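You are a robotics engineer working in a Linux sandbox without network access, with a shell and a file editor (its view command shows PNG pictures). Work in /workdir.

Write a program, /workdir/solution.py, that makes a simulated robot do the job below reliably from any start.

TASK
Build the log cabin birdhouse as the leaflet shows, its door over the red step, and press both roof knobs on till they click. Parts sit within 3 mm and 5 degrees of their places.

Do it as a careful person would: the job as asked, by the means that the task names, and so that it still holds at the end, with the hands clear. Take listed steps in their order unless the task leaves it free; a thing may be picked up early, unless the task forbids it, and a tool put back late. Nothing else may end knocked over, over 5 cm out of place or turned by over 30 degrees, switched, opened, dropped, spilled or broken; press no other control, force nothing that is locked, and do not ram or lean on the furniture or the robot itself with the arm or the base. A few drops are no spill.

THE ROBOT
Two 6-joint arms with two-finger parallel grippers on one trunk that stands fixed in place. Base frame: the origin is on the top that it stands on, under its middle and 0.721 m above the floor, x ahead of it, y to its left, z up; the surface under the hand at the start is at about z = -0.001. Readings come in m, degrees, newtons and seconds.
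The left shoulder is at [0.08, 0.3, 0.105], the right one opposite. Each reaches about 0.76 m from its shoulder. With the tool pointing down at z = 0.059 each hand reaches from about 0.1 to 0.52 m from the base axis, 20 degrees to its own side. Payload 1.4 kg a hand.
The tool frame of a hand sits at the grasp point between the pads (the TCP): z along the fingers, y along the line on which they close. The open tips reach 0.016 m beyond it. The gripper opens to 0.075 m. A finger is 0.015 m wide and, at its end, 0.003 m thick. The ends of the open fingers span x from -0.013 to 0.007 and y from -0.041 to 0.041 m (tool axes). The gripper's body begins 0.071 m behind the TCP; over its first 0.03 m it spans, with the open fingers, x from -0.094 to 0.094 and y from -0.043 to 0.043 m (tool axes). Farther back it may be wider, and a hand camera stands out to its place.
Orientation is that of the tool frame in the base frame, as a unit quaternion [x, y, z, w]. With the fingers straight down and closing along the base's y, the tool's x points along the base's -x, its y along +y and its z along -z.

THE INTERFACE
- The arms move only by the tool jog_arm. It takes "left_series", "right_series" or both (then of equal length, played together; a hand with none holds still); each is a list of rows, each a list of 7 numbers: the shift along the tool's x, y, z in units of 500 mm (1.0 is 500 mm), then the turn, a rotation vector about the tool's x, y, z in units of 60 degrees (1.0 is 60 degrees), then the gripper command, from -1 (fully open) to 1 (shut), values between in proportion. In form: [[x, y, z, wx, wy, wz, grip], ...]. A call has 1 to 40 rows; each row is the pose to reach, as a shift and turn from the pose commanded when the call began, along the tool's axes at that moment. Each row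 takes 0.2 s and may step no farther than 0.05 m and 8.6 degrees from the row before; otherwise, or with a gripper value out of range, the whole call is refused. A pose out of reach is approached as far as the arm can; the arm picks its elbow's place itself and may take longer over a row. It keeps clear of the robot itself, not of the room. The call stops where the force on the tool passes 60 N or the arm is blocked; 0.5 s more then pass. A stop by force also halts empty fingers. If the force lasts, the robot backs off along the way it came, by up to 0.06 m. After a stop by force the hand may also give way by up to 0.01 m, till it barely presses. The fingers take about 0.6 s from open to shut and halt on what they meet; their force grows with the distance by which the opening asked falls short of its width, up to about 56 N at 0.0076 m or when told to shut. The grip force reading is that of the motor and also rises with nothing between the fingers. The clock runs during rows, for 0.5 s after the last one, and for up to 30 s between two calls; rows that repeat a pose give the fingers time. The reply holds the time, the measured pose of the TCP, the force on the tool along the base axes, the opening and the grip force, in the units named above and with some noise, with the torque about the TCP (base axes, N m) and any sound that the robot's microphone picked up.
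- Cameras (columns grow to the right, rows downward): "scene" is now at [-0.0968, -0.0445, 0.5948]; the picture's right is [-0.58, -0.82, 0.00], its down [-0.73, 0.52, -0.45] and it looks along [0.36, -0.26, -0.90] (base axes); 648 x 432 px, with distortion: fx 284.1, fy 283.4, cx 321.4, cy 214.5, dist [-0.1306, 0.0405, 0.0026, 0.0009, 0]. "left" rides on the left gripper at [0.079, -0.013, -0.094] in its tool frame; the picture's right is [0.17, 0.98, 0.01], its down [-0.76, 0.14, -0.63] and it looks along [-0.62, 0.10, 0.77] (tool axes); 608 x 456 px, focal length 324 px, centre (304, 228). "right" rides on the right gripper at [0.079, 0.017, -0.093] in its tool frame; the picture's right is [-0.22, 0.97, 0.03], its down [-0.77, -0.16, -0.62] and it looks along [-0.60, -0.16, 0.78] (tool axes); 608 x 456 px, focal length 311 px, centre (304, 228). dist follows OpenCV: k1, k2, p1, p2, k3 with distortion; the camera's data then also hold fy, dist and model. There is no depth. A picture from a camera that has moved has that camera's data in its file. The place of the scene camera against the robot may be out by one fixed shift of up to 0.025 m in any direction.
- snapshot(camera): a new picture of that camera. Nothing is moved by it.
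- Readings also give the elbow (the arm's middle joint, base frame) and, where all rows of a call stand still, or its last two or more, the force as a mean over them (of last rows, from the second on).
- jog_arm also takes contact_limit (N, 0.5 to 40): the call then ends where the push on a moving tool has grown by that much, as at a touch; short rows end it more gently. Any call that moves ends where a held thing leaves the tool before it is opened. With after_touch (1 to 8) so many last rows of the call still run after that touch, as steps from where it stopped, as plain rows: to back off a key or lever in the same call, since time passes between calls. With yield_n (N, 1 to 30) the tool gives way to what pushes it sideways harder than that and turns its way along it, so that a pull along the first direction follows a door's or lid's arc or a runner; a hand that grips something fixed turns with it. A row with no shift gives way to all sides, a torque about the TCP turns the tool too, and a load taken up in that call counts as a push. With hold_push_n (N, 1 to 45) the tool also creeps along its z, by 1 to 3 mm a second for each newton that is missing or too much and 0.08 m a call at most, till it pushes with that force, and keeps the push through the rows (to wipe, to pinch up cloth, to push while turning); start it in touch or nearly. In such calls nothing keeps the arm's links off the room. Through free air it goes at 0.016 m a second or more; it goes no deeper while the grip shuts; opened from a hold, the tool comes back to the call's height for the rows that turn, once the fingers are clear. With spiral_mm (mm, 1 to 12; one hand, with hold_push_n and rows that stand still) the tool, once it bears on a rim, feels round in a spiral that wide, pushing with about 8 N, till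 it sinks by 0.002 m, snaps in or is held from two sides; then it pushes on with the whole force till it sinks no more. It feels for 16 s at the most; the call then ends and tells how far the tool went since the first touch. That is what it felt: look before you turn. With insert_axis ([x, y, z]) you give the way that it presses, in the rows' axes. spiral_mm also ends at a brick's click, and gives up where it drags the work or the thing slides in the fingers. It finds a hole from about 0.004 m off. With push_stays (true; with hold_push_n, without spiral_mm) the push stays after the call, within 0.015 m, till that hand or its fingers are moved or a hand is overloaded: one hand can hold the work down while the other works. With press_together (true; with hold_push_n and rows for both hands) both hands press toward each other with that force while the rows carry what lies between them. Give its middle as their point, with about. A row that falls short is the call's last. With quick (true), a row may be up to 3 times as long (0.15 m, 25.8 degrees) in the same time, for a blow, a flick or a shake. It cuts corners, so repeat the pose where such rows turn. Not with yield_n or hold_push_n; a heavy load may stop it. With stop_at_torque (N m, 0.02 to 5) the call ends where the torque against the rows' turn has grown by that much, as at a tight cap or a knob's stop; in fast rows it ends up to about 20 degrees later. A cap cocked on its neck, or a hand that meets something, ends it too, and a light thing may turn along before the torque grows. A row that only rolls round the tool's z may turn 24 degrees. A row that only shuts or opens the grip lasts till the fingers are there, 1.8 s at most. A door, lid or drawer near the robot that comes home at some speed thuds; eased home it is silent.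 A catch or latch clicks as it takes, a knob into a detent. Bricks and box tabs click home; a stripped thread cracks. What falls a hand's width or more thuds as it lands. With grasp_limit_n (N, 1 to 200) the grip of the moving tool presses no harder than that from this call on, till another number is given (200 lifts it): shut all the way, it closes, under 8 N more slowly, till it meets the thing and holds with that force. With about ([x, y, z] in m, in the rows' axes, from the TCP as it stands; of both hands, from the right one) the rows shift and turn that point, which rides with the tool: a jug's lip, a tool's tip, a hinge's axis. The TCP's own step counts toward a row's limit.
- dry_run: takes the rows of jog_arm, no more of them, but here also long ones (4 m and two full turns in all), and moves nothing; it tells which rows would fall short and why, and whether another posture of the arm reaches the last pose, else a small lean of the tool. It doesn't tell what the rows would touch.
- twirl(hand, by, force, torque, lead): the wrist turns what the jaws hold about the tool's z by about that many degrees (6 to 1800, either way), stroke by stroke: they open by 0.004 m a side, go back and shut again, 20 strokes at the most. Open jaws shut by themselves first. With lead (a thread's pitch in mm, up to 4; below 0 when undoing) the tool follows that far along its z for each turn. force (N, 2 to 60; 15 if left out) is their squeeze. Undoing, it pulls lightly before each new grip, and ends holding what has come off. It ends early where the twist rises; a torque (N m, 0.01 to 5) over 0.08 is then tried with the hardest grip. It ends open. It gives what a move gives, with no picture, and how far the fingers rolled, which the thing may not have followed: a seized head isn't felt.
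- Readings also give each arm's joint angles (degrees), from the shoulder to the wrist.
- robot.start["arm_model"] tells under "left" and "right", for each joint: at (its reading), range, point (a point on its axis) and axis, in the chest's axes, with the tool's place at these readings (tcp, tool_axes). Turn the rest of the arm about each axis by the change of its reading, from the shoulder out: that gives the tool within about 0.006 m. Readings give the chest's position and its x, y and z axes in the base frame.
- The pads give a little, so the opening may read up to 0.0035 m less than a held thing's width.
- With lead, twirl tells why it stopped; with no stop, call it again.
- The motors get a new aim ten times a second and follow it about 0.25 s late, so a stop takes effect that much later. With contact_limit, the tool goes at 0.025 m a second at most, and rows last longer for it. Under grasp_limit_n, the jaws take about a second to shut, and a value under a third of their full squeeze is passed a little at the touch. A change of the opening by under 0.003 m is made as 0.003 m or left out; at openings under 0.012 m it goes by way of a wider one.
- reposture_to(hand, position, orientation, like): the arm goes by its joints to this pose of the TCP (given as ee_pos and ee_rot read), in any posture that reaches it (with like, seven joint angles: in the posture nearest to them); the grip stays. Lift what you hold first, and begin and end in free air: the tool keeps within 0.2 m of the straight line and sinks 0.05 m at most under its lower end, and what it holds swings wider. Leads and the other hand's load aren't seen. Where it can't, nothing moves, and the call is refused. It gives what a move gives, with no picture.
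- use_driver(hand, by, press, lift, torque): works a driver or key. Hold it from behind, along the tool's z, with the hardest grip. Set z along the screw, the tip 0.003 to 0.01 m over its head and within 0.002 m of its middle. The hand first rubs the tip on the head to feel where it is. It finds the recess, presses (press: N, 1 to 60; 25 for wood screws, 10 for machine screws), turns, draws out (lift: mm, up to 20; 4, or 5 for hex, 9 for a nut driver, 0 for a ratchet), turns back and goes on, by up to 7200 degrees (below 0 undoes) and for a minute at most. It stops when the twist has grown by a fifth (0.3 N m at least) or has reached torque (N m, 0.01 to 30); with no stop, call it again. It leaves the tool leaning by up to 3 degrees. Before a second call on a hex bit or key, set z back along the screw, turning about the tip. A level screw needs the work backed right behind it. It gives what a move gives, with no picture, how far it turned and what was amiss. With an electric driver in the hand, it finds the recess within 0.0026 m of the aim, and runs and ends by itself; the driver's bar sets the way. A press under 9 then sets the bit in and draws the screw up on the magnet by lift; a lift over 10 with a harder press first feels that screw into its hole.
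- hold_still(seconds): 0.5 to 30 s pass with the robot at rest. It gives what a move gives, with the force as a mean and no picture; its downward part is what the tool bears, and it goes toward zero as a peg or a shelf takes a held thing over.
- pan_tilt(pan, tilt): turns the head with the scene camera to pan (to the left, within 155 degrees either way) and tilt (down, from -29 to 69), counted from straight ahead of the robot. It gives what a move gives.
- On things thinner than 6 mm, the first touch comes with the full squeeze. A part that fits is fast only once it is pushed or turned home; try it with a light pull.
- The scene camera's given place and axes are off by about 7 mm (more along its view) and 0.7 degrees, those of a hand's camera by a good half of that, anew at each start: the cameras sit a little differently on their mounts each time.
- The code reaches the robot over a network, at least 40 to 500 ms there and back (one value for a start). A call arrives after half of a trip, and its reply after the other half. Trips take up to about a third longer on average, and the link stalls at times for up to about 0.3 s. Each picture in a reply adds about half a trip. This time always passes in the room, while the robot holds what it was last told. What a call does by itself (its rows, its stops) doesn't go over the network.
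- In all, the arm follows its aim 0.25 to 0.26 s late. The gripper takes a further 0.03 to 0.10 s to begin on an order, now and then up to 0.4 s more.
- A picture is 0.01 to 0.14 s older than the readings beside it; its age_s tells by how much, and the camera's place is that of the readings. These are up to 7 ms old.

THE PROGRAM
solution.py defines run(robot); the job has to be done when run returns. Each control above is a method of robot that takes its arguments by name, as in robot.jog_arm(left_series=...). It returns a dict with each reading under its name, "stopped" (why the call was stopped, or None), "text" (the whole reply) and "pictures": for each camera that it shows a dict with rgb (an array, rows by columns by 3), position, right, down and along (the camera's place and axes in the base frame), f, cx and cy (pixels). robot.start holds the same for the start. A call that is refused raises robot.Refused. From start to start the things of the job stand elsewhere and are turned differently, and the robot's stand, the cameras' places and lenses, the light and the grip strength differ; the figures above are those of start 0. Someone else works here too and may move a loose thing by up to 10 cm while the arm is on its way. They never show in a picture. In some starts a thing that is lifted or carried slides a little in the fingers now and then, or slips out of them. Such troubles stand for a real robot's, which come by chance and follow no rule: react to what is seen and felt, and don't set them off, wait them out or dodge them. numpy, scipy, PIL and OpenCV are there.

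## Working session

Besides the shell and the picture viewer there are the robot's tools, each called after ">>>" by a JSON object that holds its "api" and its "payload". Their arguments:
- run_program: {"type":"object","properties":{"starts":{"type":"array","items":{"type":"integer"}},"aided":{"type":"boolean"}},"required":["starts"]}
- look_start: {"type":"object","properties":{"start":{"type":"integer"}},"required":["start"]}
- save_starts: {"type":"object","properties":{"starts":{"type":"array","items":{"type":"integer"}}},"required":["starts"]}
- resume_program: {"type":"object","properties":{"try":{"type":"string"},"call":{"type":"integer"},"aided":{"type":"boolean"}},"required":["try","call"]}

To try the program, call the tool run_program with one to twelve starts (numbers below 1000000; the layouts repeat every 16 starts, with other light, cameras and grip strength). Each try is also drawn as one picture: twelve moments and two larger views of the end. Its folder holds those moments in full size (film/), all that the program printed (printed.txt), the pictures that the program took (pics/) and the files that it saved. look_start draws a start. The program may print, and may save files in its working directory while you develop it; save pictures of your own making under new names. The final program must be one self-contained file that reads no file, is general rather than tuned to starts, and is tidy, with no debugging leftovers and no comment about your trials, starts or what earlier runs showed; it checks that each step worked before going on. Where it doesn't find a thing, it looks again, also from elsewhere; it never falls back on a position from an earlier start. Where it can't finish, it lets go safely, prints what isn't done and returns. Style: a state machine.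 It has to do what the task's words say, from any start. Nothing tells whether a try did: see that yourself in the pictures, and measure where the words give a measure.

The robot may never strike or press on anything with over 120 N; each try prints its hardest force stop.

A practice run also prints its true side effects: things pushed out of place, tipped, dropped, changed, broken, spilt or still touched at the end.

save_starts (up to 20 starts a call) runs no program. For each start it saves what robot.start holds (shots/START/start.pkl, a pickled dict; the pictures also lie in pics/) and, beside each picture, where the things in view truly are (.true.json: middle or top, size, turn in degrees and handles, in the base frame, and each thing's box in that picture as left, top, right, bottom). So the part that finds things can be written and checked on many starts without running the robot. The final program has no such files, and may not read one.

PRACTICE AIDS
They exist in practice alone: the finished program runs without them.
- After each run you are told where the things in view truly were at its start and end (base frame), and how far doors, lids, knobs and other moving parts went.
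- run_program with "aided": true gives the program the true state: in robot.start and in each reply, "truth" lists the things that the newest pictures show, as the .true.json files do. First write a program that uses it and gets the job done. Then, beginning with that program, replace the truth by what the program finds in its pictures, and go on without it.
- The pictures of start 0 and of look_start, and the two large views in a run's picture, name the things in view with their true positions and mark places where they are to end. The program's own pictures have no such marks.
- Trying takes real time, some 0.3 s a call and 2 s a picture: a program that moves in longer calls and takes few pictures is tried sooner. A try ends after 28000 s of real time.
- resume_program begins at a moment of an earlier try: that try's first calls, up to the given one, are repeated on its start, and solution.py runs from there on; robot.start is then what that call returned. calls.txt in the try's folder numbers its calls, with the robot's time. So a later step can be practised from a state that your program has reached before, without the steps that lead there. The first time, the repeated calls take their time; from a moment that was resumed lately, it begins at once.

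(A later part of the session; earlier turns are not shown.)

```bash
cd /workdir && cat m/a_math.py m/d_map.py m/d_plan.py
```

```text
"""Builds the log cabin birdhouse.

The parts are found by fitting their edges to the pictures.  One Kalman filter holds the poses
of all parts together with the errors of the arms and cameras, so every look also calibrates
the robot.  A state machine (class Builder) fetches, seats and checks one part after another.

Poses are 4 x 4 matrices in metres; the world frame is the base frame with z = 0 on the table.
Angles are in degrees, except in twists (x, y, z and a rotation vector in radians).
"""
import itertools

import cv2
import numpy as np
from scipy.spatial import ConvexHull
from scipy.spatial.transform import Rotation

MM = 0.001
X, Y, Z = 0, 1, 2


# ------------------------------------------------------------------------------------ poses

def frame(rotation=np.eye(3), position=(0, 0, 0)):
    pose = np.eye(4)
    pose[:3, :3], pose[:3, 3] = rotation, position
    return pose


def shift(x=0.0, y=0.0, z=0.0):
    return frame(position=(x, y, z))


def turn(axis, degrees):
    pose = np.eye(4)
    i, j, angle = (axis + 1) % 3, (axis + 2) % 3, np.radians(degrees)
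    pose[i, i] = pose[j, j] = np.cos(angle)
    pose[j, i] = np.sin(angle)
    pose[i, j] = -pose[j, i]
    return pose


def inverse(pose):
    return frame(pose[:3, :3].T, -pose[:3, 3] @ pose[:3, :3])


def transform(pose, points):
    return points @ pose[:3, :3].T + pose[:3, 3]


def from_twist(twist):
    return frame(cv2.Rodrigues(np.array(twist[3:], float))[0], twist[:3])


def to_twist(pose):
    return np.r_[pose[:3, 3], Rotation.from_matrix(pose[:3, :3]).as_rotvec()]


def spread(millimetres, degrees):
    """Six standard deviations of a twist; each argument is one number or three."""
    return np.r_[np.ones(3) * millimetres * MM, np.ones(3) * np.radians(degrees)]


def heading(pose):
    return np.degrees(np.arctan2(pose[1, 0], pose[0, 0]))


def lean(pose):
    """Angle between the z axis of a pose and that of its parent frame."""
    return np.degrees(np.arccos(np.clip(pose[2, 2], -1, 1)))


def norm(vectors):
    return np.linalg.norm(vectors, axis=-1)


# ------------------------------------------------------------------------------- kinematics

JOINT_LOW = np.array([-148, -88, 2, -88, 2, -118.0])
JOINT_HIGH = np.array([173, 118, 175, 88, 178, 118.0])
SHOULDER = {"left": np.array([0.06, 0.3, 0.105]), "right": np.array([0.06, -0.3, 0.105])}
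MIRROR = {"left": -1, "right": 1}
WRIST_TO_TCP = np.array([0.044, 0, 0.1663])
TOOL_DOWN = turn(Y, 180)


def link_frames(side, q):
    """Frames at the shoulder, the elbow, the two wrist joints and the TCP."""
    m = MIRROR[side]
    shoulder = shift(*SHOULDER[side]) @ turn(Z, m * q[0]) @ shift(0.02) @ turn(Y, q[1])
    elbow = shoulder @ shift(z=0.264) @ turn(Y, q[2])
    wrist = elbow @ shift(-0.06, 0, 0.245) @ turn(Y, q[3])
    hand = wrist @ shift(z=0.074) @ turn(X, m * (q[4] - 90)) @ turn(Z, m * q[5])
    return shoulder, elbow, wrist, hand, hand @ shift(*WRIST_TO_TCP)


def forward(side, q):
    return link_frames(side, q)[-1]


def solve_joints(side, pose):
    """Elbow-up joint angles for a tool pose, or None if it is too far away."""
    m = MIRROR[side]
    hand = transform(pose, -WRIST_TO_TCP) - SHOULDER[side]
    azimuth = np.degrees(np.arctan2(hand[1], hand[0]))
    r = (turn(Z, -azimuth) @ pose)[:3, :3]
    pitch = np.arctan2(r[0, 2], r[2, 2]) % (2 * np.pi)
    sideways, roll = np.degrees([np.arcsin(np.clip(-r[1, 2], -1, 1)), np.arctan2(r[1, 0], r[1, 1])])
    out = np.hypot(hand[0], hand[1]) - 0.02 - 0.074 * np.sin(pitch)
    up = hand[2] - 0.074 * np.cos(pitch)
    upper, fore = 0.264, np.hypot(0.245, 0.06)
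    cosine = (out ** 2 + up ** 2 - upper ** 2 - fore ** 2) / (2 * upper * fore)
    if abs(cosine) > 1:
        return None
    bend = np.arccos(cosine)
    shoulder = np.arctan2(out, up) - np.arctan2(fore * np.sin(bend), upper + fore * cosine)
    elbow = bend + np.arctan2(0.06, 0.245)
    return np.array([m * azimuth, *np.degrees([shoulder, elbow, pitch - shoulder - elbow]),
                     90 + m * sideways, m * roll])


def gravity_torques(side, q):
    """Rough torques (N m) of the arm's own weight about its three pitch joints."""
    shoulder, elbow, wrist, hand, tool = (f[:3, 3] for f in link_frames(side, q))
    outward = turn(Z, MIRROR[side] * q[0])[:3, 0]
    masses = [(1.5, (shoulder + elbow) / 2), (1.0, (elbow + wrist) / 2), (1.2, (wrist + hand + tool) / 3)]
    return np.array([sum(9.81 * mass * (centre - pivot) @ outward for mass, centre in masses[i:])
                     for i, pivot in enumerate((shoulder, elbow, wrist))])


# -------------------------------------------------------------------------------------- map

class Belief:
    """A Kalman filter over the errors of all poses, kept in one block for each key."""

    def __init__(self):
        self.mean, self.covariance, self.blocks = np.zeros(0), np.zeros((0, 0)), {}

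    def __getitem__(self, key):
        return self.mean[self.blocks[key]]

    def reset(self, key, sigmas):
        if key not in self.blocks:
            self.blocks[key] = slice(len(self.mean), len(self.mean) + len(sigmas))
            self.mean, self.covariance = (np.pad(a, (0, len(sigmas))) for a in (self.mean, self.covariance))
        self.fade(key, sigmas, 0)

    def fade(self, key, sigmas, keep):
        """Keeps only that share of what is known about a block."""
        block = self.blocks[key]
        self.mean[block] *= keep
        self.covariance[block] *= keep
        self.covariance[:, block] *= keep
        self.loosen(key, sigmas * np.sqrt(1 - keep ** 2))

    def loosen(self, key, sigmas):
        block = self.blocks[key]
        self.covariance[block, block] += np.diag(sigmas ** 2)

    def linearise(self, body, viewer):
        """The body's pose in the viewer's frame, the errors it depends on, and its Jacobian."""
        def relative():
            return inverse(viewer.pose()) @ body.pose()

        keys = set(body.keys()) ^ set(viewer.keys())
        index = np.sort(np.r_[tuple(self.blocks[key] for key in keys)])
        pose, columns = relative(), []
        for i in index:
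            self.mean[i] += 1e-6
            change = inverse(pose) @ relative()
            self.mean[i] -= 1e-6
            columns.append([*change[:3, 3], change[2, 1], change[0, 2], change[1, 0]])
        return pose, index, np.array(columns).T / 1e-6

    def predict(self, body, viewer):
        pose, index, jacobian = self.linearise(body, viewer)
        return pose, jacobian @ self.covariance[np.ix_(index, index)] @ jacobian.T

    def fuse(self, body, viewer, fit, noise):
        start = self.mean.copy()
        for _ in range(2):
            pose, index, jacobian = self.linearise(body, viewer)
            residual = to_twist(inverse(fit.pose) @ pose) + jacobian @ (start - self.mean)[index]
            cross = self.covariance[:, index] @ jacobian.T
            gain = cross @ np.linalg.inv(np.eye(6) + fit.information @ (jacobian @ cross[index] + noise))
            self.mean = start + gain @ (fit.gradient - fit.information @ residual)
        self.covariance -= gain @ fit.information @ cross.T
        self.covariance = (self.covariance + self.covariance.T) / 2


class World:
    """The root of all frames."""

    def pose(self):
        return np.eye(4)

    def keys(self):
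        return []


WORLD = World()


class Body:
    """A frame that is fixed to a parent, up to an error that the belief estimates."""

    def __init__(self, belief, parent, nominal, sigmas):
        self.belief = belief
        self.attach(parent, nominal, sigmas)

    def attach(self, parent, nominal, sigmas):
        self.parent, self.nominal = parent, nominal
        self.belief.reset(self, sigmas)

    def loosen(self, sigmas):
        self.belief.loosen(self, sigmas)

    def local(self):
        return self.nominal @ from_twist(self.belief[self])

    def pose(self):
        return self.parent.pose() @ self.local()

    def keys(self):
        return [self] + self.parent.keys()

    def position(self):
        return self.pose()[:3, 3]


class Thing(Body):
    """A body that can be seen."""

    def __init__(self, belief, kind, pose, sigmas):
        super().__init__(belief, WORLD, pose, sigmas)
        self.kind, self.door_marks, self.failures = kind, [], []

    def cloud(self, spacing):
        return transform(self.pose(), self.kind.shape.cloud(spacing))


class View:
    """One picture from a camera, through which things are measured."""

    SLACK = np.diag(spread(0.7, 0.4) ** 2)

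    def __init__(self, data, camera, things, hand=None):
        self.picture, self.camera, self.things, self.hand = Picture(data), camera, things, hand
        self.belief = camera.belief

    def relative(self, thing):
        return inverse(self.camera.pose()) @ thing.pose()

    def distance(self, thing):
        return norm(self.relative(thing)[:3, 3])

    def screens(self, skip):
        """Shapes and poses of what may stand between the camera and the things to be skipped."""
        back, middle = inverse(self.camera.pose()), skip[0].position()
        screens = [(thing.kind.shape, back @ thing.pose()) for thing in self.things
                   if thing not in skip and norm(thing.position() - middle) < 0.3]
        return screens + ([(self.hand, inverse(self.camera.local()))] if self.hand else [])

    def share(self, thing):
        """How much of a thing's outline should be in sight."""
        return Outline(self.picture, thing.kind.shape, self.relative(thing), self.screens([thing])).share

    def measure(self, thing, shape=None, screens=None, floor=spread(0.12, 0.12), stretch=0.003):
        """Fits a thing and updates the belief; None if the picture doesn't show it there."""
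        pose, covariance = self.belief.predict(thing, self.camera)
        screens = self.screens([thing]) if screens is None else screens
        fit = locate(self.picture, shape or thing.kind.shape, pose, 1.5 * covariance + self.SLACK, screens)
        trace_fit(self, thing, shape or thing.kind.shape, pose, covariance, fit, screens)  #dev
        if fit.score < 0.6 or fit.match < 0.33:
            return None
        self.accept(thing, fit, floor, stretch)
        return fit

    def accept(self, thing, fit, floor=spread(0.12, 0.12), stretch=0.003):
        """Takes a fit in, allowing for an error (floor) and for one along the line of sight (stretch)."""
        pose, covariance = self.belief.predict(thing, self.camera)
        change = to_twist(inverse(pose) @ fit.pose)
        ray = np.r_[inverse(fit.pose)[:3, 3] * stretch, 0, 0, 0]
        noise = np.diag(floor ** 2) + np.outer(ray, ray)
        scatter = np.linalg.inv(fit.information + np.linalg.inv(self.SLACK))
        if change @ np.linalg.solve(covariance + noise + scatter, change) > 25:
            dbg('   surprise', name_of(thing), change * U)  #dev
            thing.loosen(np.abs(change) * [1, 1, thing.parent is not WORLD, 1, 1, 1])
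        self.belief.fuse(thing, self.camera, fit, noise)


class Relief:
    """The heights of everything on the table, for planning moves."""

    CELL = 0.002
    CORNER = np.array([-0.6, -1.05])
    CELLS = np.array([700, 1000])

    def __init__(self, clouds, ground):
        points = np.vstack(clouds)
        self.heights = np.full(self.CELLS, ground, np.float32)
        np.maximum.at(self.heights, self.cells(points), points[:, 2])
        self.widened = {}

    def cells(self, points):
        cell = np.clip(((points[..., :2] - self.CORNER) / self.CELL).astype(int), 0, self.CELLS - 1)
        return cell[..., 0], cell[..., 1]

    def gap(self, points, margin):
        """The least height of the points over what lies within the margin of them."""
        if margin not in self.widened:
            size = 2 * round(margin / self.CELL) + 1
            self.widened[margin] = cv2.dilate(self.heights, cv2.getStructuringElement(cv2.MORPH_ELLIPSE, (size, size)))
        return (points[..., 2] - self.widened[margin][self.cells(points)]).min(initial=1)


# --------------------------------------------------------------------------- the parts' list

class Kind:
    """A sort of thing; lengths are given in mm.

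    paint, painted: its sort of colour and points that show it; period: turn after which it looks
    the same; rest: height of its origin when it lies on a flat top; width: where it is gripped;
    tips: level of the fingertips on it; offsets: where along it; standoff: height from which the
    hand looks at it; travel: way down from first touch to its seat; seats: points that locate it.
    """

    def __init__(self, name, count, shape, paint, painted, period=180, rest=0,
                 width=0, tips=0, offsets=(0,), standoff=45, travel=5, seats=((0, 0, 0),)):
        self.name, self.count, self.shape, self.paint, self.period = name, count, shape, paint, period
        self.painted, self.offsets, self.seats = (np.array(values) * MM for values in (painted, offsets, seats))
        self.rest, self.width, self.tips, self.standoff, self.travel = np.array([rest, width, tips, standoff, travel]) * MM
        self.plain = paint in ("wood", "ruddy") or not period
        self.height = self.rest + shape.points[:, 2].max()


def log_kind(name, half, notch):
    return Kind(name, 6, log_shape(half, notch), "wood", [(x, 0, 6) for x in np.linspace(6 - half, half - 6, 10)],
                rest=9.7, width=19.7, tips=-6.5, offsets=(0, 10, 20), seats=[(-notch, 0, 0), (notch, 0, 0)])


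FLOOR = Kind("floor", 1, floor_shape(), "red", [(x, -103, 11) for x in (-28, -10, 10, 28)], 360)
LONG_LOG, SHORT_LOG = LOGS = log_kind("long log", 84.8, 58), log_kind("short log", 71.8, 45)
GABLE = Kind("gable", 2, gable_shape(), "ruddy", [(x, 0, 67 - 0.65 * abs(x)) for x in (-75, -55, -35, -18, 18, 35, 55, 75)],
             width=20, tips=40, offsets=(12, 22), standoff=75, seats=[(-58, 0, 0), (58, 0, 0)])
ROOF = Kind("roof", 1, roof_shape(), "blue", [(x, y, -9 - 0.64 * abs(y)) for x in (-58, 58) for y in (-80, -45, 45, 80)],
            rest=79, width=18.2, tips=-12.5, offsets=(28, 14), travel=33, seats=[(-45, 0, 11), (45, 0, 11)])
KNOB = Kind("knob", 2, knob_shape(), "white", [(0, 0, 11), (0, 0, 15), (3, 0, 14), (-3, 0, 14), (0, 3, 14), (0, -3, 14)], 0,
            width=18.2, tips=3.5, travel=11, seats=[(0, 0, 11)])
LEAFLET = Kind("leaflet", 1, leaflet_shape(), "white",
               [(-5, y, 10) for y in range(-195, 200, 65)] + [(-x, y, 1.65 * x) for x in (45, 90) for y in (-203, 203)], 360)
PARTS = (FLOOR, ROOF, GABLE, *LOGS, KNOB)
PEG, DOOR = peg_shape(), door_shape()


class Slot:
    """A place in the house: its pose in the floor's frame and the slots that carry it."""

    def __init__(self, name, kind, x, y, z, yaw, supports, door=False):
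        self.name, self.kind, self.supports, self.door = name, kind, supports, door
        self.nominal = shift(x * MM, y * MM, z * MM) @ turn(Z, yaw)
        self.part = None


def leaflet_steps():
    """The slots in the leaflet's order; the step lies toward -y."""
    slots, below = [], [None, None]
    for course in range(3):
        z = 25.5 + 20 * course
        longs = [Slot(f"long log {2 * course + i + 1}", LONG_LOG, 0, y, z, 0, below) for i, y in enumerate((-45, 45))]
        below = [Slot(f"short log {2 * course + i + 1}", SHORT_LOG, x, 0, z + 10, 90, longs) for i, x in enumerate((-58, 58))]
        slots += longs + below
    gables = [Slot("door gable", GABLE, 0, -45, 75.5, 0, below, door=True), Slot("plain gable", GABLE, 0, 45, 75.5, 0, below)]
    roof = Slot("roof", ROOF, 0, 0, 160.5, 90, gables)
    knobs = [Slot(f"knob {i + 1}", KNOB, 0, y, 160.5, 0, [gables[i]]) for i, y in enumerate((-45, 45))]
    return slots + gables + [roof] + knobs
```

```bash
cd /workdir && cat m/e_arm.py m/g_bench.py m/z_dev.py
```

```text
# ------------------------------------------------------------------------------------- arms

class Setback(Exception):
    """A step didn't go as planned."""


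def ramp(start, end, step):
    """Evenly spaced values after start up to end, no more than step apart."""
    count = max(1, int(np.ceil(np.max(np.abs(end - start) / step))))
    return [start + (end - start) * (i + 1) / count for i in range(count)]


class Arm:
    """One arm: where its tool truly is, and how to get it elsewhere.

    The true pose differs from the motors' by joint offsets, sag and gearing, which the belief
    estimates, and by a small rest (drift) that is forgotten as the arm moves on.
    """

    MODEL_SIGMAS = np.r_[[2.0] * 6, [0.2] * 3, [0.004] * 6]
    DRIFT_SIGMAS = spread(0.7, 0.25)
    MIDDLE = np.array([0, 25, 90, 65, 90, 0])
    FULL_OPENING = 0.075
    CAMERA_CLOUD = camera_shape().cloud(0.008)

    def __init__(self, robot, side, base):
        self.robot, self.side, self.base, self.belief = robot, side, base, base.belief
        self.model, self.drift = (side, "model"), (side, "drift")
        self.belief.reset(self.model, self.MODEL_SIGMAS)
        self.belief.reset(self.drift, self.DRIFT_SIGMAS)
        self.q, self.held, self.grip = None, None, -1.0
        self.read(robot.start)
        self.mount = inverse(forward(side, self.q)) @ camera_pose(robot.start["pictures"][side])
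        self.camera = Body(self.belief, self, self.mount, spread(3.5, 0.45))
        self.command, self.lead, self.lag = None, np.zeros(6), np.full((2, 6), 0.35)
        self.half_view = (robot.start["pictures"][side]["cy"] - 13) / robot.start["pictures"][side]["f"]
        self.hands, self.calibrated = {}, False

    # Readings and the model

    def read(self, reply):
        self.reply, self.opening = reply, reply[self.side + "_grip_width"]
        self.force = np.array(reply[self.side + "_force"])
        rotation = Rotation.from_quat(reply[self.side + "_ee_rot"]).as_matrix()
        q = solve_joints(self.side, frame(rotation, reply[self.side + "_ee_pos"]))
        self.update(np.delete(reply[self.side + "_joint angles"], 2) if q is None else q)

    def update(self, q):
        if self.q is not None:
            self.belief.fade(self.drift, self.DRIFT_SIGMAS, np.exp(-(norm(q - self.q) + 0.1) / 60))
        self.q, self.torques = q, gravity_torques(self.side, q)

    def joint_errors(self, q, torques):
        model = self.belief[self.model]
        return model[:6] + np.r_[0, model[6:9] * torques, 0, 0] + model[9:] * (q - self.MIDDLE)

    def pose_at(self, q, torques=None):
        errors = self.joint_errors(q, gravity_torques(self.side, q) if torques is None else torques)
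        return self.base.pose() @ forward(self.side, q + errors) @ from_twist(self.belief[self.drift])

    def pose(self):
        return self.pose_at(self.q, self.torques)

    def keys(self):
        return [self.model, self.drift] + self.base.keys()

    def angles_for(self, pose, margin=1.2):
        """Motor angles that bring the tool to a pose, or None if they pass a limit."""
        q = solve_joints(self.side, inverse(self.base.pose()) @ pose @ inverse(from_twist(self.belief[self.drift])))
        if q is None or q[2] < 24 or q[3] > JOINT_HIGH[3] + 8:
            return None
        rough = q - self.belief[self.model][:6]
        q = q - self.joint_errors(rough, gravity_torques(self.side, rough))
        return q if (q > JOINT_LOW + margin).all() and (q < JOINT_HIGH - margin).all() else None

    def outward(self, position):
        offset = np.r_[position[:2] - SHOULDER[self.side][:2], 0]
        return offset / norm(offset)

    def leaning(self, pose, pivot=None, most=45, axis=None, margin=1.2):
        """The pose with the tool leant outward just enough to be reached, or None."""
        pivot = pose[:3, 3] if pivot is None else pivot
        best = np.cross(self.outward(pivot), [0, 0, 1])
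        axis = best if axis is None else axis * np.sign(axis @ best)
        for degrees in np.r_[np.arange(0, min(most, 12), 0.5), np.arange(min(most, 12), most + 0.1, 1.5)]:
            leant = shift(*pivot) @ from_twist(np.r_[0, 0, 0, axis * np.radians(degrees)]) @ shift(*-pivot) @ pose
            if self.angles_for(leant, margin) is not None:
                return leant
        return None

    # Planning

    def hand(self, opening):
        """Clouds of the finger ends and of the rest of the hand, and the hand's outline for vision."""
        opening = round(opening * 500) / 500
        if opening not in self.hands:
            cloud = hand_shape(opening, FINGER).cloud(0.004)
            bulk = hand_shape(opening, FINGER).cloud(0.008)
            self.hands[opening] = (cloud[cloud[:, 2] > -0.02],
                                   np.vstack([bulk[bulk[:, 2] < -0.02], self.CAMERA_CLOUD]),
                                   hand_shape(max(opening - 0.003, 0), WIDE_FINGER))
        return self.hands[opening]

    def fits(self, pose, relief, opening, margin=0.002, load=None):
        """Whether the hand, and a load (a cloud in the tool's frame), keep clear at that pose."""
        tips, bulk, _ = self.hand(opening)
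        if load is not None:
            tips = np.vstack([tips, load])
        return (relief.gap(transform(pose, tips), margin) > margin - 0.002
                and relief.gap(transform(pose, bulk), margin + 0.004) > margin + 0.002)

    def links_fit(self, q, relief):
        joints = [transform(self.base.pose(), f[:3, 3]) for f in link_frames(self.side, q)[:4]]
        points = np.vstack([np.linspace(a, b, 8) for a, b in zip(joints, joints[1:])])
        return relief.gap(points[norm(points[:, :2] - SHOULDER[self.side][:2]) > 0.13], 0.04) > 0.05

    def climb(self, pose, height):
        """Joint angles on the way straight up to a height, leaning and drawing in as needed."""
        path = []
        for z in ramp(pose[2, 3], height, 0.015) if height > pose[2, 3] else []:
            for _ in range(8):
                leant = self.leaning(shift(z=z - pose[2, 3]) @ pose)
                if leant is not None:
                    break
                pose = shift(*-0.01 * self.outward(pose[:3, 3])) @ pose
            else:
                return None
            path.append(self.angles_for(leant))
        return path

    def route(self, goal, relief):
        """A clear path to a pose: up, across and down, as low as can be; None if there is none."""
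        start, end = self.pose(), self.angles_for(goal)
        load = transform(self.held.local(), self.held.kind.shape.cloud(0.005)) if self.held else None

        def clear(path, margin):
            return all(self.fits(self.pose_at(q), relief, self.opening, margin, load)
                       and self.links_fit(q, relief) for q in path)

        if end is None or not clear([end], 0.002):
            return None
        for height in (0, 0.1, 0.13, 0.16, 0.19, 0.22, 0.25, 0.28, 0.32):
            up, down = self.climb(start, height), self.climb(goal, height)
            if up is None or down is None:
                break
            down = down[::-1] + [end]
            across = ramp(([self.q] + up)[-1], down[0], np.array([1.5, 1.5, 2, 3, 3, 5]))
            margin = 0.014 if len(across) > 10 or height else 0.008
            if clear(across, margin) and clear(up[1:] + down, 0.002):
                return up + across + down[1:]
        return None

    # Moving

    def call(self, name, **arguments):
        reply = getattr(self.robot, name)(**arguments)
        self.read(reply)
        return reply

    def anchor(self):
        """Makes the commanded pose a known one: the one where the tool is."""
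        self.command = forward(self.side, np.clip(self.q, JOINT_LOW + 0.5, JOINT_HIGH - 0.5))
        self.call("reposture_to", hand=self.side, position=self.command[:3, 3].tolist(),
                  orientation=Rotation.from_matrix(self.command[:3, :3]).as_quat().tolist())
        self.lead = solve_joints(self.side, self.command) - self.q

    def jog(self, poses, **options):
        """Sends commanded poses (in the motors' frame) as rows; returns why it stopped, if it did."""
        for first in range(0, len(poses), 40):
            twists = [to_twist(inverse(self.command) @ pose) for pose in poses[first:first + 40]]
            rows = [[*(twist[:3] / 0.5).tolist(), *(np.degrees(twist[3:]) / 60).tolist(), self.grip] for twist in twists]
            stopped = self.call("jog_arm", **{self.side + "_series": rows}, **options)["stopped"]
            self.command = poses[first:first + 40][-1]
            if stopped:
                dbg('   STOPPED', stopped, self.reply['text'][-300:])  #dev
                self.command, self.lead = forward(self.side, self.q), np.zeros(6)
                return stopped
        return None

    def follow(self, path, pace=0.035, free=True, **options):
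        """Follows joint angles, aiming ahead of them by the joints' friction."""
        if self.command is None:
            self.anchor()
        aims, last, ways = [], self.q, np.zeros(6, int)
        for q in path:
            moving = np.abs(q - last) > 0.04
            ways[moving] = np.sign(q - last)[moving]
            last = np.where(moving, q, last)
            self.lead = np.where(moving, ways * self.lag[(ways > 0).astype(int), range(6)], self.lead)
            aims.append(np.clip(last + self.lead, JOINT_LOW + 0.2, JOINT_HIGH - 0.2))
        stopped = self.jog(self.rows_along(aims, pace), **options)
        if free and not stopped:
            self.lead = aims[-1] - self.q
            if np.abs(self.lead).max() > 3:
                dbg('   SHORT', self.lead, self.reply['text'][-400:])  #dev
                stopped = "the arm fell short"
            for joint in np.flatnonzero(ways):
                way = int(ways[joint] > 0)
                self.lag[way, joint] += 0.7 * (np.clip(self.lead[joint] * ways[joint], -0.8, 1.5) - self.lag[way, joint])
        if free and stopped:
            self.command = None
            raise Setback(stopped)
        return stopped

    def rows_along(self, aims, pace):
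        """Commanded poses along joint angles, at most pace (m) apart and easing in and out."""
        aims = np.array([solve_joints(self.side, self.command), *aims])
        poses = [forward(self.side, q) for q in aims]
        steps = np.array([to_twist(inverse(a) @ b) for a, b in zip(poses, poses[1:])])
        lengths = np.maximum(norm(steps[:, :3]) / pace, np.degrees(norm(steps[:, 3:])) / (190 * pace))
        way = np.r_[0, np.cumsum(lengths + 1e-9)]
        count = int(way[-1]) + (3 if way[-1] > 1 else 1)
        speeds = np.minimum(1, np.minimum(np.arange(count) + 1, count - np.arange(count)) / 2)
        marks = np.cumsum(speeds) / speeds.sum() * way[-1]
        return [forward(self.side, [np.interp(mark, way, joint) for joint in aims.T]) for mark in marks]

    def line(self, goal):
        """Joint angles along the straight way to a pose."""
        if goal is None:
            raise Setback("a pose is out of reach")
        start = self.pose()
        twist = to_twist(inverse(start) @ goal)
        path = [self.angles_for(start @ from_twist(step), 0.3) for step in ramp(np.zeros(6), twist, spread(6, 2))]
        if path[-1] is None:
            raise Setback("a pose is out of reach")
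        return [q for q in path if q is not None]

    def move(self, goal, pace=0.012, **options):
        return self.follow(self.line(goal), pace, **options)

    def reach(self, goals, relief):
        """Travels to the first of the poses to which there is a clear way; False if there is none."""
        for goal in goals:
            path = None if goal is None else self.route(goal, relief)
            if path:
                self.follow(path, 0.03 if self.held else 0.04)
                return True
        return False

    def settle(self, goal, tolerance, points=np.zeros((1, 3)), tries=8):
        """Corrects the joints till points of the tool lie within tolerance of their places, seen from above."""
        for attempt in range(tries):
            miss = transform(self.pose(), points) - transform(goal, points)
            dbg('     settle', miss.ravel() * 1000, self.lead, level=2)  #dev
            if (np.abs(miss * [1, 1, 0.3]) < tolerance * (1 + attempt / tries)).all():
                return
            wanted = self.line(goal)[-1]
            off = np.abs(wanted - self.q) > np.degrees(tolerance / np.array([0.6, 0.6, 0.5, 0.5, 0.35, 0.12]))
            self.follow([np.where(off, wanted, self.q)])

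    def set_fingers(self, opening, **options):
        if self.command is None:
            self.anchor()
        self.grip = float(1 - 2 * opening / self.FULL_OPENING)
        self.jog([self.command] * 3, **options)

    def look(self, bodies):
        data = self.robot.snapshot(camera=self.side)["pictures"][self.side]
        q = solve_joints(self.side, camera_pose(data) @ inverse(self.mount))
        if q is not None:
            self.update(q)
        return View(data, self.camera, bodies, self.hand(self.opening)[2])


# -------------------------------------------------------------------------------- the bench

BALL = np.vstack([placed(circle(1, 8), axis, 0) for axis in (X, Y, Z)])
POLE = np.linspace([0, 0, 0], [-0.16, 0, 0.56], 15)
UNSEEN_HEIGHT = 0.104


def joined(bodies):
    """One shape of several bodies, in the frame of the first."""
    whole, back = Shape(), inverse(bodies[0].pose())
    for body in bodies:
        whole.include(body.kind.shape, back @ body.pose())
    return whole


class Bench:
    """The robot and all that is known about the things on the table."""

    def __init__(self, robot):
        self.robot, self.belief = robot, Belief()
        self.base = Body(self.belief, WORLD, shift(z=0.005), spread([0, 0, 4], [0.15, 0.15, 0]))
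        self.right, self.left = self.arms = [Arm(robot, side, self.base) for side in ("right", "left")]
        head = Body(self.belief, self.base, np.eye(4), spread(11, 0))
        self.eye = Body(self.belief, head, np.eye(4), spread(6, 0.6))
        self.things, self.hints, self.ground = [], [], UNSEEN_HEIGHT

    # What is known

    @property
    def house(self):
        return next(iter(self.loose(FLOOR)), None)

    @property
    def mounted(self):
        return [thing for thing in self.things if isinstance(thing.parent, Thing)]

    def loose(self, *kinds):
        return [thing for thing in self.things if thing.parent is WORLD and thing.kind in kinds]

    def missing(self, kinds):
        return [kind for kind in kinds if sum(thing.kind is kind for thing in self.things) < kind.count]

    def forget(self, thing):
        """Strikes a thing off, and notes where to start looking for it."""
        dbg('   forget', name_of(thing))  #dev
        self.things.remove(thing)
        self.hints.append((1.0, thing.kind, thing.pose()))

    def relief(self, without=None):
        clouds = [thing.cloud(0.003) for thing in self.things
                  if thing is not without and not isinstance(thing.parent, Arm)]
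        posts = [(point, 0.025) for point in POLE] + [((0, 0, 0), 0.05)]
        for centre, radius in posts + [(SHOULDER[side] + [0, 0, 0.025], 0.055) for side in SHOULDER]:
            clouds += [placed(circle(r, 150), Z, 0.04) + centre for r in np.arange(radius, 0, -0.003)]
        return Relief(clouds, self.ground)

    # Taking pictures

    def mask_robot(self, view, looking=None):
        back = inverse(view.camera.pose()) @ self.base.pose()
        view.picture.cover(transform(back, (POLE[:, None] + 0.025 * BALL).reshape(-1, 3)))
        for arm in self.arms:
            frames = link_frames(arm.side, arm.q)
            joints = [SHOULDER[arm.side] * [1, 1, 0.3], *(link[:3, 3] for link in frames[:4]),
                      transform(frames[4], np.array([-0.03, 0, -0.04]))]
            for a, b in list(zip(joints, joints[1:]))[:1 if arm is looking else None]:
                view.picture.cover(transform(back, (np.linspace(a, b, 5)[:, None] + 0.045 * BALL).reshape(-1, 3)))
        return view

    def look(self, arm):
        """A picture of an arm's camera."""
        return self.mask_robot(arm.look(self.things), arm)

    def overview(self, *pan_tilt):
        """A picture of the scene camera, after turning the head if angles are given."""
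        if pan_tilt:
            self.robot.pan_tilt(pan=pan_tilt[0], tilt=pan_tilt[1])
            self.eye.loosen(spread(1, 0.3))
        data = self.robot.snapshot(camera="scene")["pictures"]["scene"]
        self.eye.nominal = camera_pose(data)
        return self.mask_robot(View(data, self.eye, self.things))

    # Reading pictures

    def measure_house(self, view):
        whole = [self.house] + self.mounted
        floor = spread(0.6, 0.3) if self.mounted else spread(0.12, 0.12)
        return view.measure(self.house, joined(whole), view.screens(whole), floor)

    def register(self, view, skip=None):
        """Measures the known things in a view, and forgets those that it clearly shows to be gone."""
        kinds = PARTS if view.hand else (FLOOR, ROOF, GABLE, KNOB)
        near = [thing for thing in self.loose(*kinds) if thing is not skip and view.distance(thing) < (0.5 if view.hand else 1)]
        shares = {thing: view.share(thing) for thing in near}
        shown = sorted((thing for thing in near if shares[thing] > 0.3), key=lambda thing: kinds.index(thing.kind))
        if len(shown) > 1 and np.sqrt(np.trace(self.belief.predict(shown[0], view.camera)[1][:3, :3])) > 0.012:
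            whole = shown + self.mounted * (self.house in shown)
            view.measure(shown[0], joined(whole), view.screens(whole), spread(3, 1))
        for thing in shown:
            fit = self.measure_house(view) if thing is self.house else view.measure(thing)
            if fit and thing.kind is GABLE:
                self.mark_door(view, thing, fit)
            elif not fit and shares[thing] > 0.75 and view.distance(thing) < 0.36 and thing is not self.house:
                self.forget(thing)

    def mark_door(self, view, gable, fit):
        """Notes how clearly a door's rim shows on a gable, if one of its faces is in sight."""
        eye = inverse(fit.pose)[:3, 3] - [0, 0, 0.03]
        rim = Outline(view.picture, DOOR, fit.pose, [(GABLE.shape, fit.pose)] + view.screens([gable]))
        if len(rim) > 20 and (abs(eye[1]) - 0.01) / norm(eye) ** 2 > 1:
            offsets, strengths = view.picture.edges_across(rim.pixels, rim.normals, 3)
            gable.door_marks.append((strengths ** 2 / (strengths ** 2 + 0.04 ** 2) * np.exp(-offsets ** 2 / 3)).max(1).mean())
            dbg('   door mark', name_of(gable), round(gable.door_marks[-1], 2))  #dev

    def sightings(self, view, kind):
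        """Fits of a kind to what is not yet known in a view."""
        picture, back, blind = view.picture, inverse(view.camera.pose()), view.picture.blind
        for hull in view.hand.hulls if view.hand else ():
            picture.cover(transform(inverse(view.camera.local()), hull.points))
        for thing in self.things:
            for hull in thing.kind.shape.hulls if thing.cloud(0.01)[:, 2].max() > kind.height - 0.005 else ():
                picture.cover(transform(back @ thing.pose(), hull.points))
        poses = propose(view, kind, 0.004, view.camera.position(), 0.4 if view.hand else 0.9, kind.count + 2)
        fits = [locate(picture, kind.shape, back @ pose, np.diag(spread([5, 4, 3], [1, 1, 2.5]) ** 2)) for pose in poses]
        picture.blind = blind
        dbg('     sightings', kind.name, [(round(f.merit * 100), *((view.camera.pose() @ f.pose)[:2, 3] * 1000).astype(int).tolist()) for f in fits if f.merit > .3])  #dev
        return [(fit, kind) for fit in fits if fit.merit > 0.35
                and (kind is not KNOB or Template(picture, kind, fit.pose).contrasts(np.zeros((1, 3)))[0] > 0.7)]

    def discover(self, view, sure=0.5):
        """Adds the missing things that a view clearly shows, and notes hints of those that it may show."""
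        for rivals in [[FLOOR], [ROOF], [GABLE], LOGS, [KNOB]] if view.hand else [[LEAFLET], [FLOOR], [ROOF], [GABLE], [KNOB]]:
            found = [sighting for kind in rivals if self.missing(rivals) for sighting in self.sightings(view, kind)]
            claimed = []
            for fit, kind in sorted(found, key=lambda sighting: -sighting[0].merit):
                pose = view.camera.pose() @ fit.pose
                if self.taken(kind, pose, claimed):
                    continue
                claimed.append(transform(pose, kind.shape.cloud(0.003)))
                if fit.merit < sure + (kind in LOGS) * max(0, norm(fit.pose[:3, 3]) - 0.3):
                    self.hints.append((fit.merit, kind, pose))
                elif self.missing([kind]):
                    thing = Thing(self.belief, kind, *self.lying(kind, pose))
                    self.things.append(thing)
                    view.accept(thing, fit)
                    dbg('   FOUND', name_of(thing), round(fit.merit, 2), 'z %.1f' % (thing.position()[2] * 1000 - kind.rest * 1000))  #dev

    @staticmethod
    def lying(kind, pose):
        """A first pose and its errors for a thing that lies on the table or on a tray."""
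        ground, level, tilt = {FLOOR: (0, 0.1, 0.05), LEAFLET: (0, 4, 2), ROOF: (0.005, 4, 2),
                               KNOB: (0.003, 3, 0.5)}.get(kind, (0.006, 2, 0.7))
        return shift(*pose[:2, 3], ground + kind.rest) @ turn(Z, heading(pose)), spread([40, 40, level], [tilt, tilt, 8])

    def taken(self, kind, pose, claimed=()):
        """Whether a thing at that pose would lie within something else or behind the leaflet."""
        points = transform(pose, kind.shape.cloud(0.005))
        relief = Relief([np.zeros((1, 3)), *claimed, *(thing.cloud(0.003) for thing in self.things if thing.parent is WORLD)], 0)
        return (np.mean(relief.heights[relief.cells(points)] > np.maximum(points[:, 2], 0.008)) > 0.15
                or any((inverse(leaflet.pose()) @ pose)[0, 3] < -0.03 for leaflet in self.loose(LEAFLET)))

    def next_hint(self, kinds):
        """The likeliest place where a missing thing of those kinds may be; None if none is left."""
        self.hints.sort(key=lambda hint: hint[0])
        for hint in self.hints[::-1]:
            _, kind, pose = hint
            if kind in self.missing(kinds) and not self.taken(kind, pose):
                self.hints = [other for other in self.hints if norm((other[2] - pose)[:3, 3]) > 0.03]
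                return pose[:3, 3]
        return None


# dev
import pickle, time, io, os, zlib
U = np.r_[[1000] * 3, [57.2958] * 3]
np.set_printoptions(precision=1, suppress=True, linewidth=200)
TRACE, LINES, T0, CALLS, PICS, CK = [], [], time.time(), [0], [], {}
LIMIT, RESUME = 99, None
def dbg(*a, level=1):
    LINES.append(' '.join(str(x) for x in a))
def name_of(b):
    if not hasattr(b, 'kind'): return 'body'
    return b.kind.name + '@%d,%d' % tuple(b.position()[:2] * 1000)
def trace_fit(view, body, shape, pose, cov, fit, screens):
    ch = to_twist(inverse(pose) @ fit.pose) * U
    dbg('     fit', getattr(view, 'no', '?'), name_of(body), 'n=%d sc=%.2f m=%.2f' % (fit.count, fit.score, fit.match), ch, 'sd', np.sqrt(np.diag(cov)) * U)
    o0 = Outline(view.picture, shape, pose, screens)
    TRACE.append(dict(no=getattr(view, 'no', None), name=name_of(body), prior=o0.pixels.astype(np.float16), pose=fit.pose, cam=view.camera.pose(), score=fit.score,
                      px=view.picture.project(transform(fit.pose, fit.outline.points)).astype(np.float32), w=fit.weights.astype(np.float16) if fit.count else np.zeros(len(fit.outline))))
_vi = View.__init__
def _view_init(self, data, *a, **k):
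    _vi(self, data, *a, **k); self.no = len(PICS)
    PICS.append(dict({k: v for k, v in data.items() if k != 'rgb'}, png=cv2.imencode('.png', data['rgb'][:, :, ::-1])[1], cam=self.camera.pose()))
View.__init__ = _view_init
class Counted:
    def __init__(self, robot): self.__dict__['r'] = robot
    def __getattr__(self, n):
        f = getattr(self.r, n)
        if n in ('start', 'Refused'): return f
        def g(**k):
            CALLS[0] += 1; r = f(**k)
            for l in r.get('text', '').splitlines():
                if 'sound' in l.lower() or 'heard' in l.lower(): dbg('   SOUND', l)
            return r
        return g
def _named(robot):
    d = {k: v for k, v in globals().items() if isinstance(v, (type, Kind, World))}; d['robot'] = robot
    return {k: v for k, v in d.items() if not isinstance(v, type) or v.__module__ == Kind.__module__}
def dev_save(b, state):
    ids = {id(v): k for k, v in _named(b.robot).items()}; f = io.BytesIO(); p = pickle.Pickler(f)
    p.persistent_id = lambda o: ids.get(id(o)); keep = [(a.hands, a.reply) for a in b.bench.arms]
    for a in b.bench.arms: a.hands, a.reply = {}, {'t': a.reply['t'], 'text': a.reply['text']}
    p.dump((b.__dict__, state.__name__))
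    for a, k in zip(b.bench.arms, keep): a.hands, a.reply = k
    return zlib.compress(f.getvalue(), 1)
def dev_load(b, blob):
    u = pickle.Unpickler(io.BytesIO(zlib.decompress(blob))); u.persistent_load = _named(b.robot).get
    d, name = u.load(); b.__dict__.update(d); return getattr(b, name)
def dev_resume(b, state):
    if RESUME is None: return state
    CALLS[0] = RESUME[0]; return dev_load(b, RESUME[1])
def dev_hook(b, state):
    if state and state.__name__ in ('choose', 'seat', 'recover'): CK[CALLS[0]] = dev_save(b, state)
    return None if len(b.bench.mounted) >= LIMIT else state
def run(robot):
    b = Builder.__new__(Builder)
    try:
        robot = Counted(robot)
        if RESUME is None: b.__init__(robot)
        else: b.robot = robot
        b.run()
    except Exception:
        import traceback; traceback.print_exc(); dbg(traceback.format_exc())
    for a in b.bench.arms: dbg(a.side, 'model', a.belief[a.model][:9].round(2).tolist(), 'cam', a.belief[a.camera] * U, 'lag', a.lag.round(2).tolist())
    print('placed', sum(s.part is not None for s in b.slots), 'pictures', len(PICS), 'real %.0f cpu %.0f' % (time.time() - T0, time.process_time()), 'sim', max(a.reply['t'] for a in b.bench.arms))
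    open('dbg.txt', 'w').write('\n'.join(LINES)); pickle.dump((PICS, TRACE), open('trace.pkl', 'wb')); pickle.dump(CK, open('ck.pkl', 'wb'))
```

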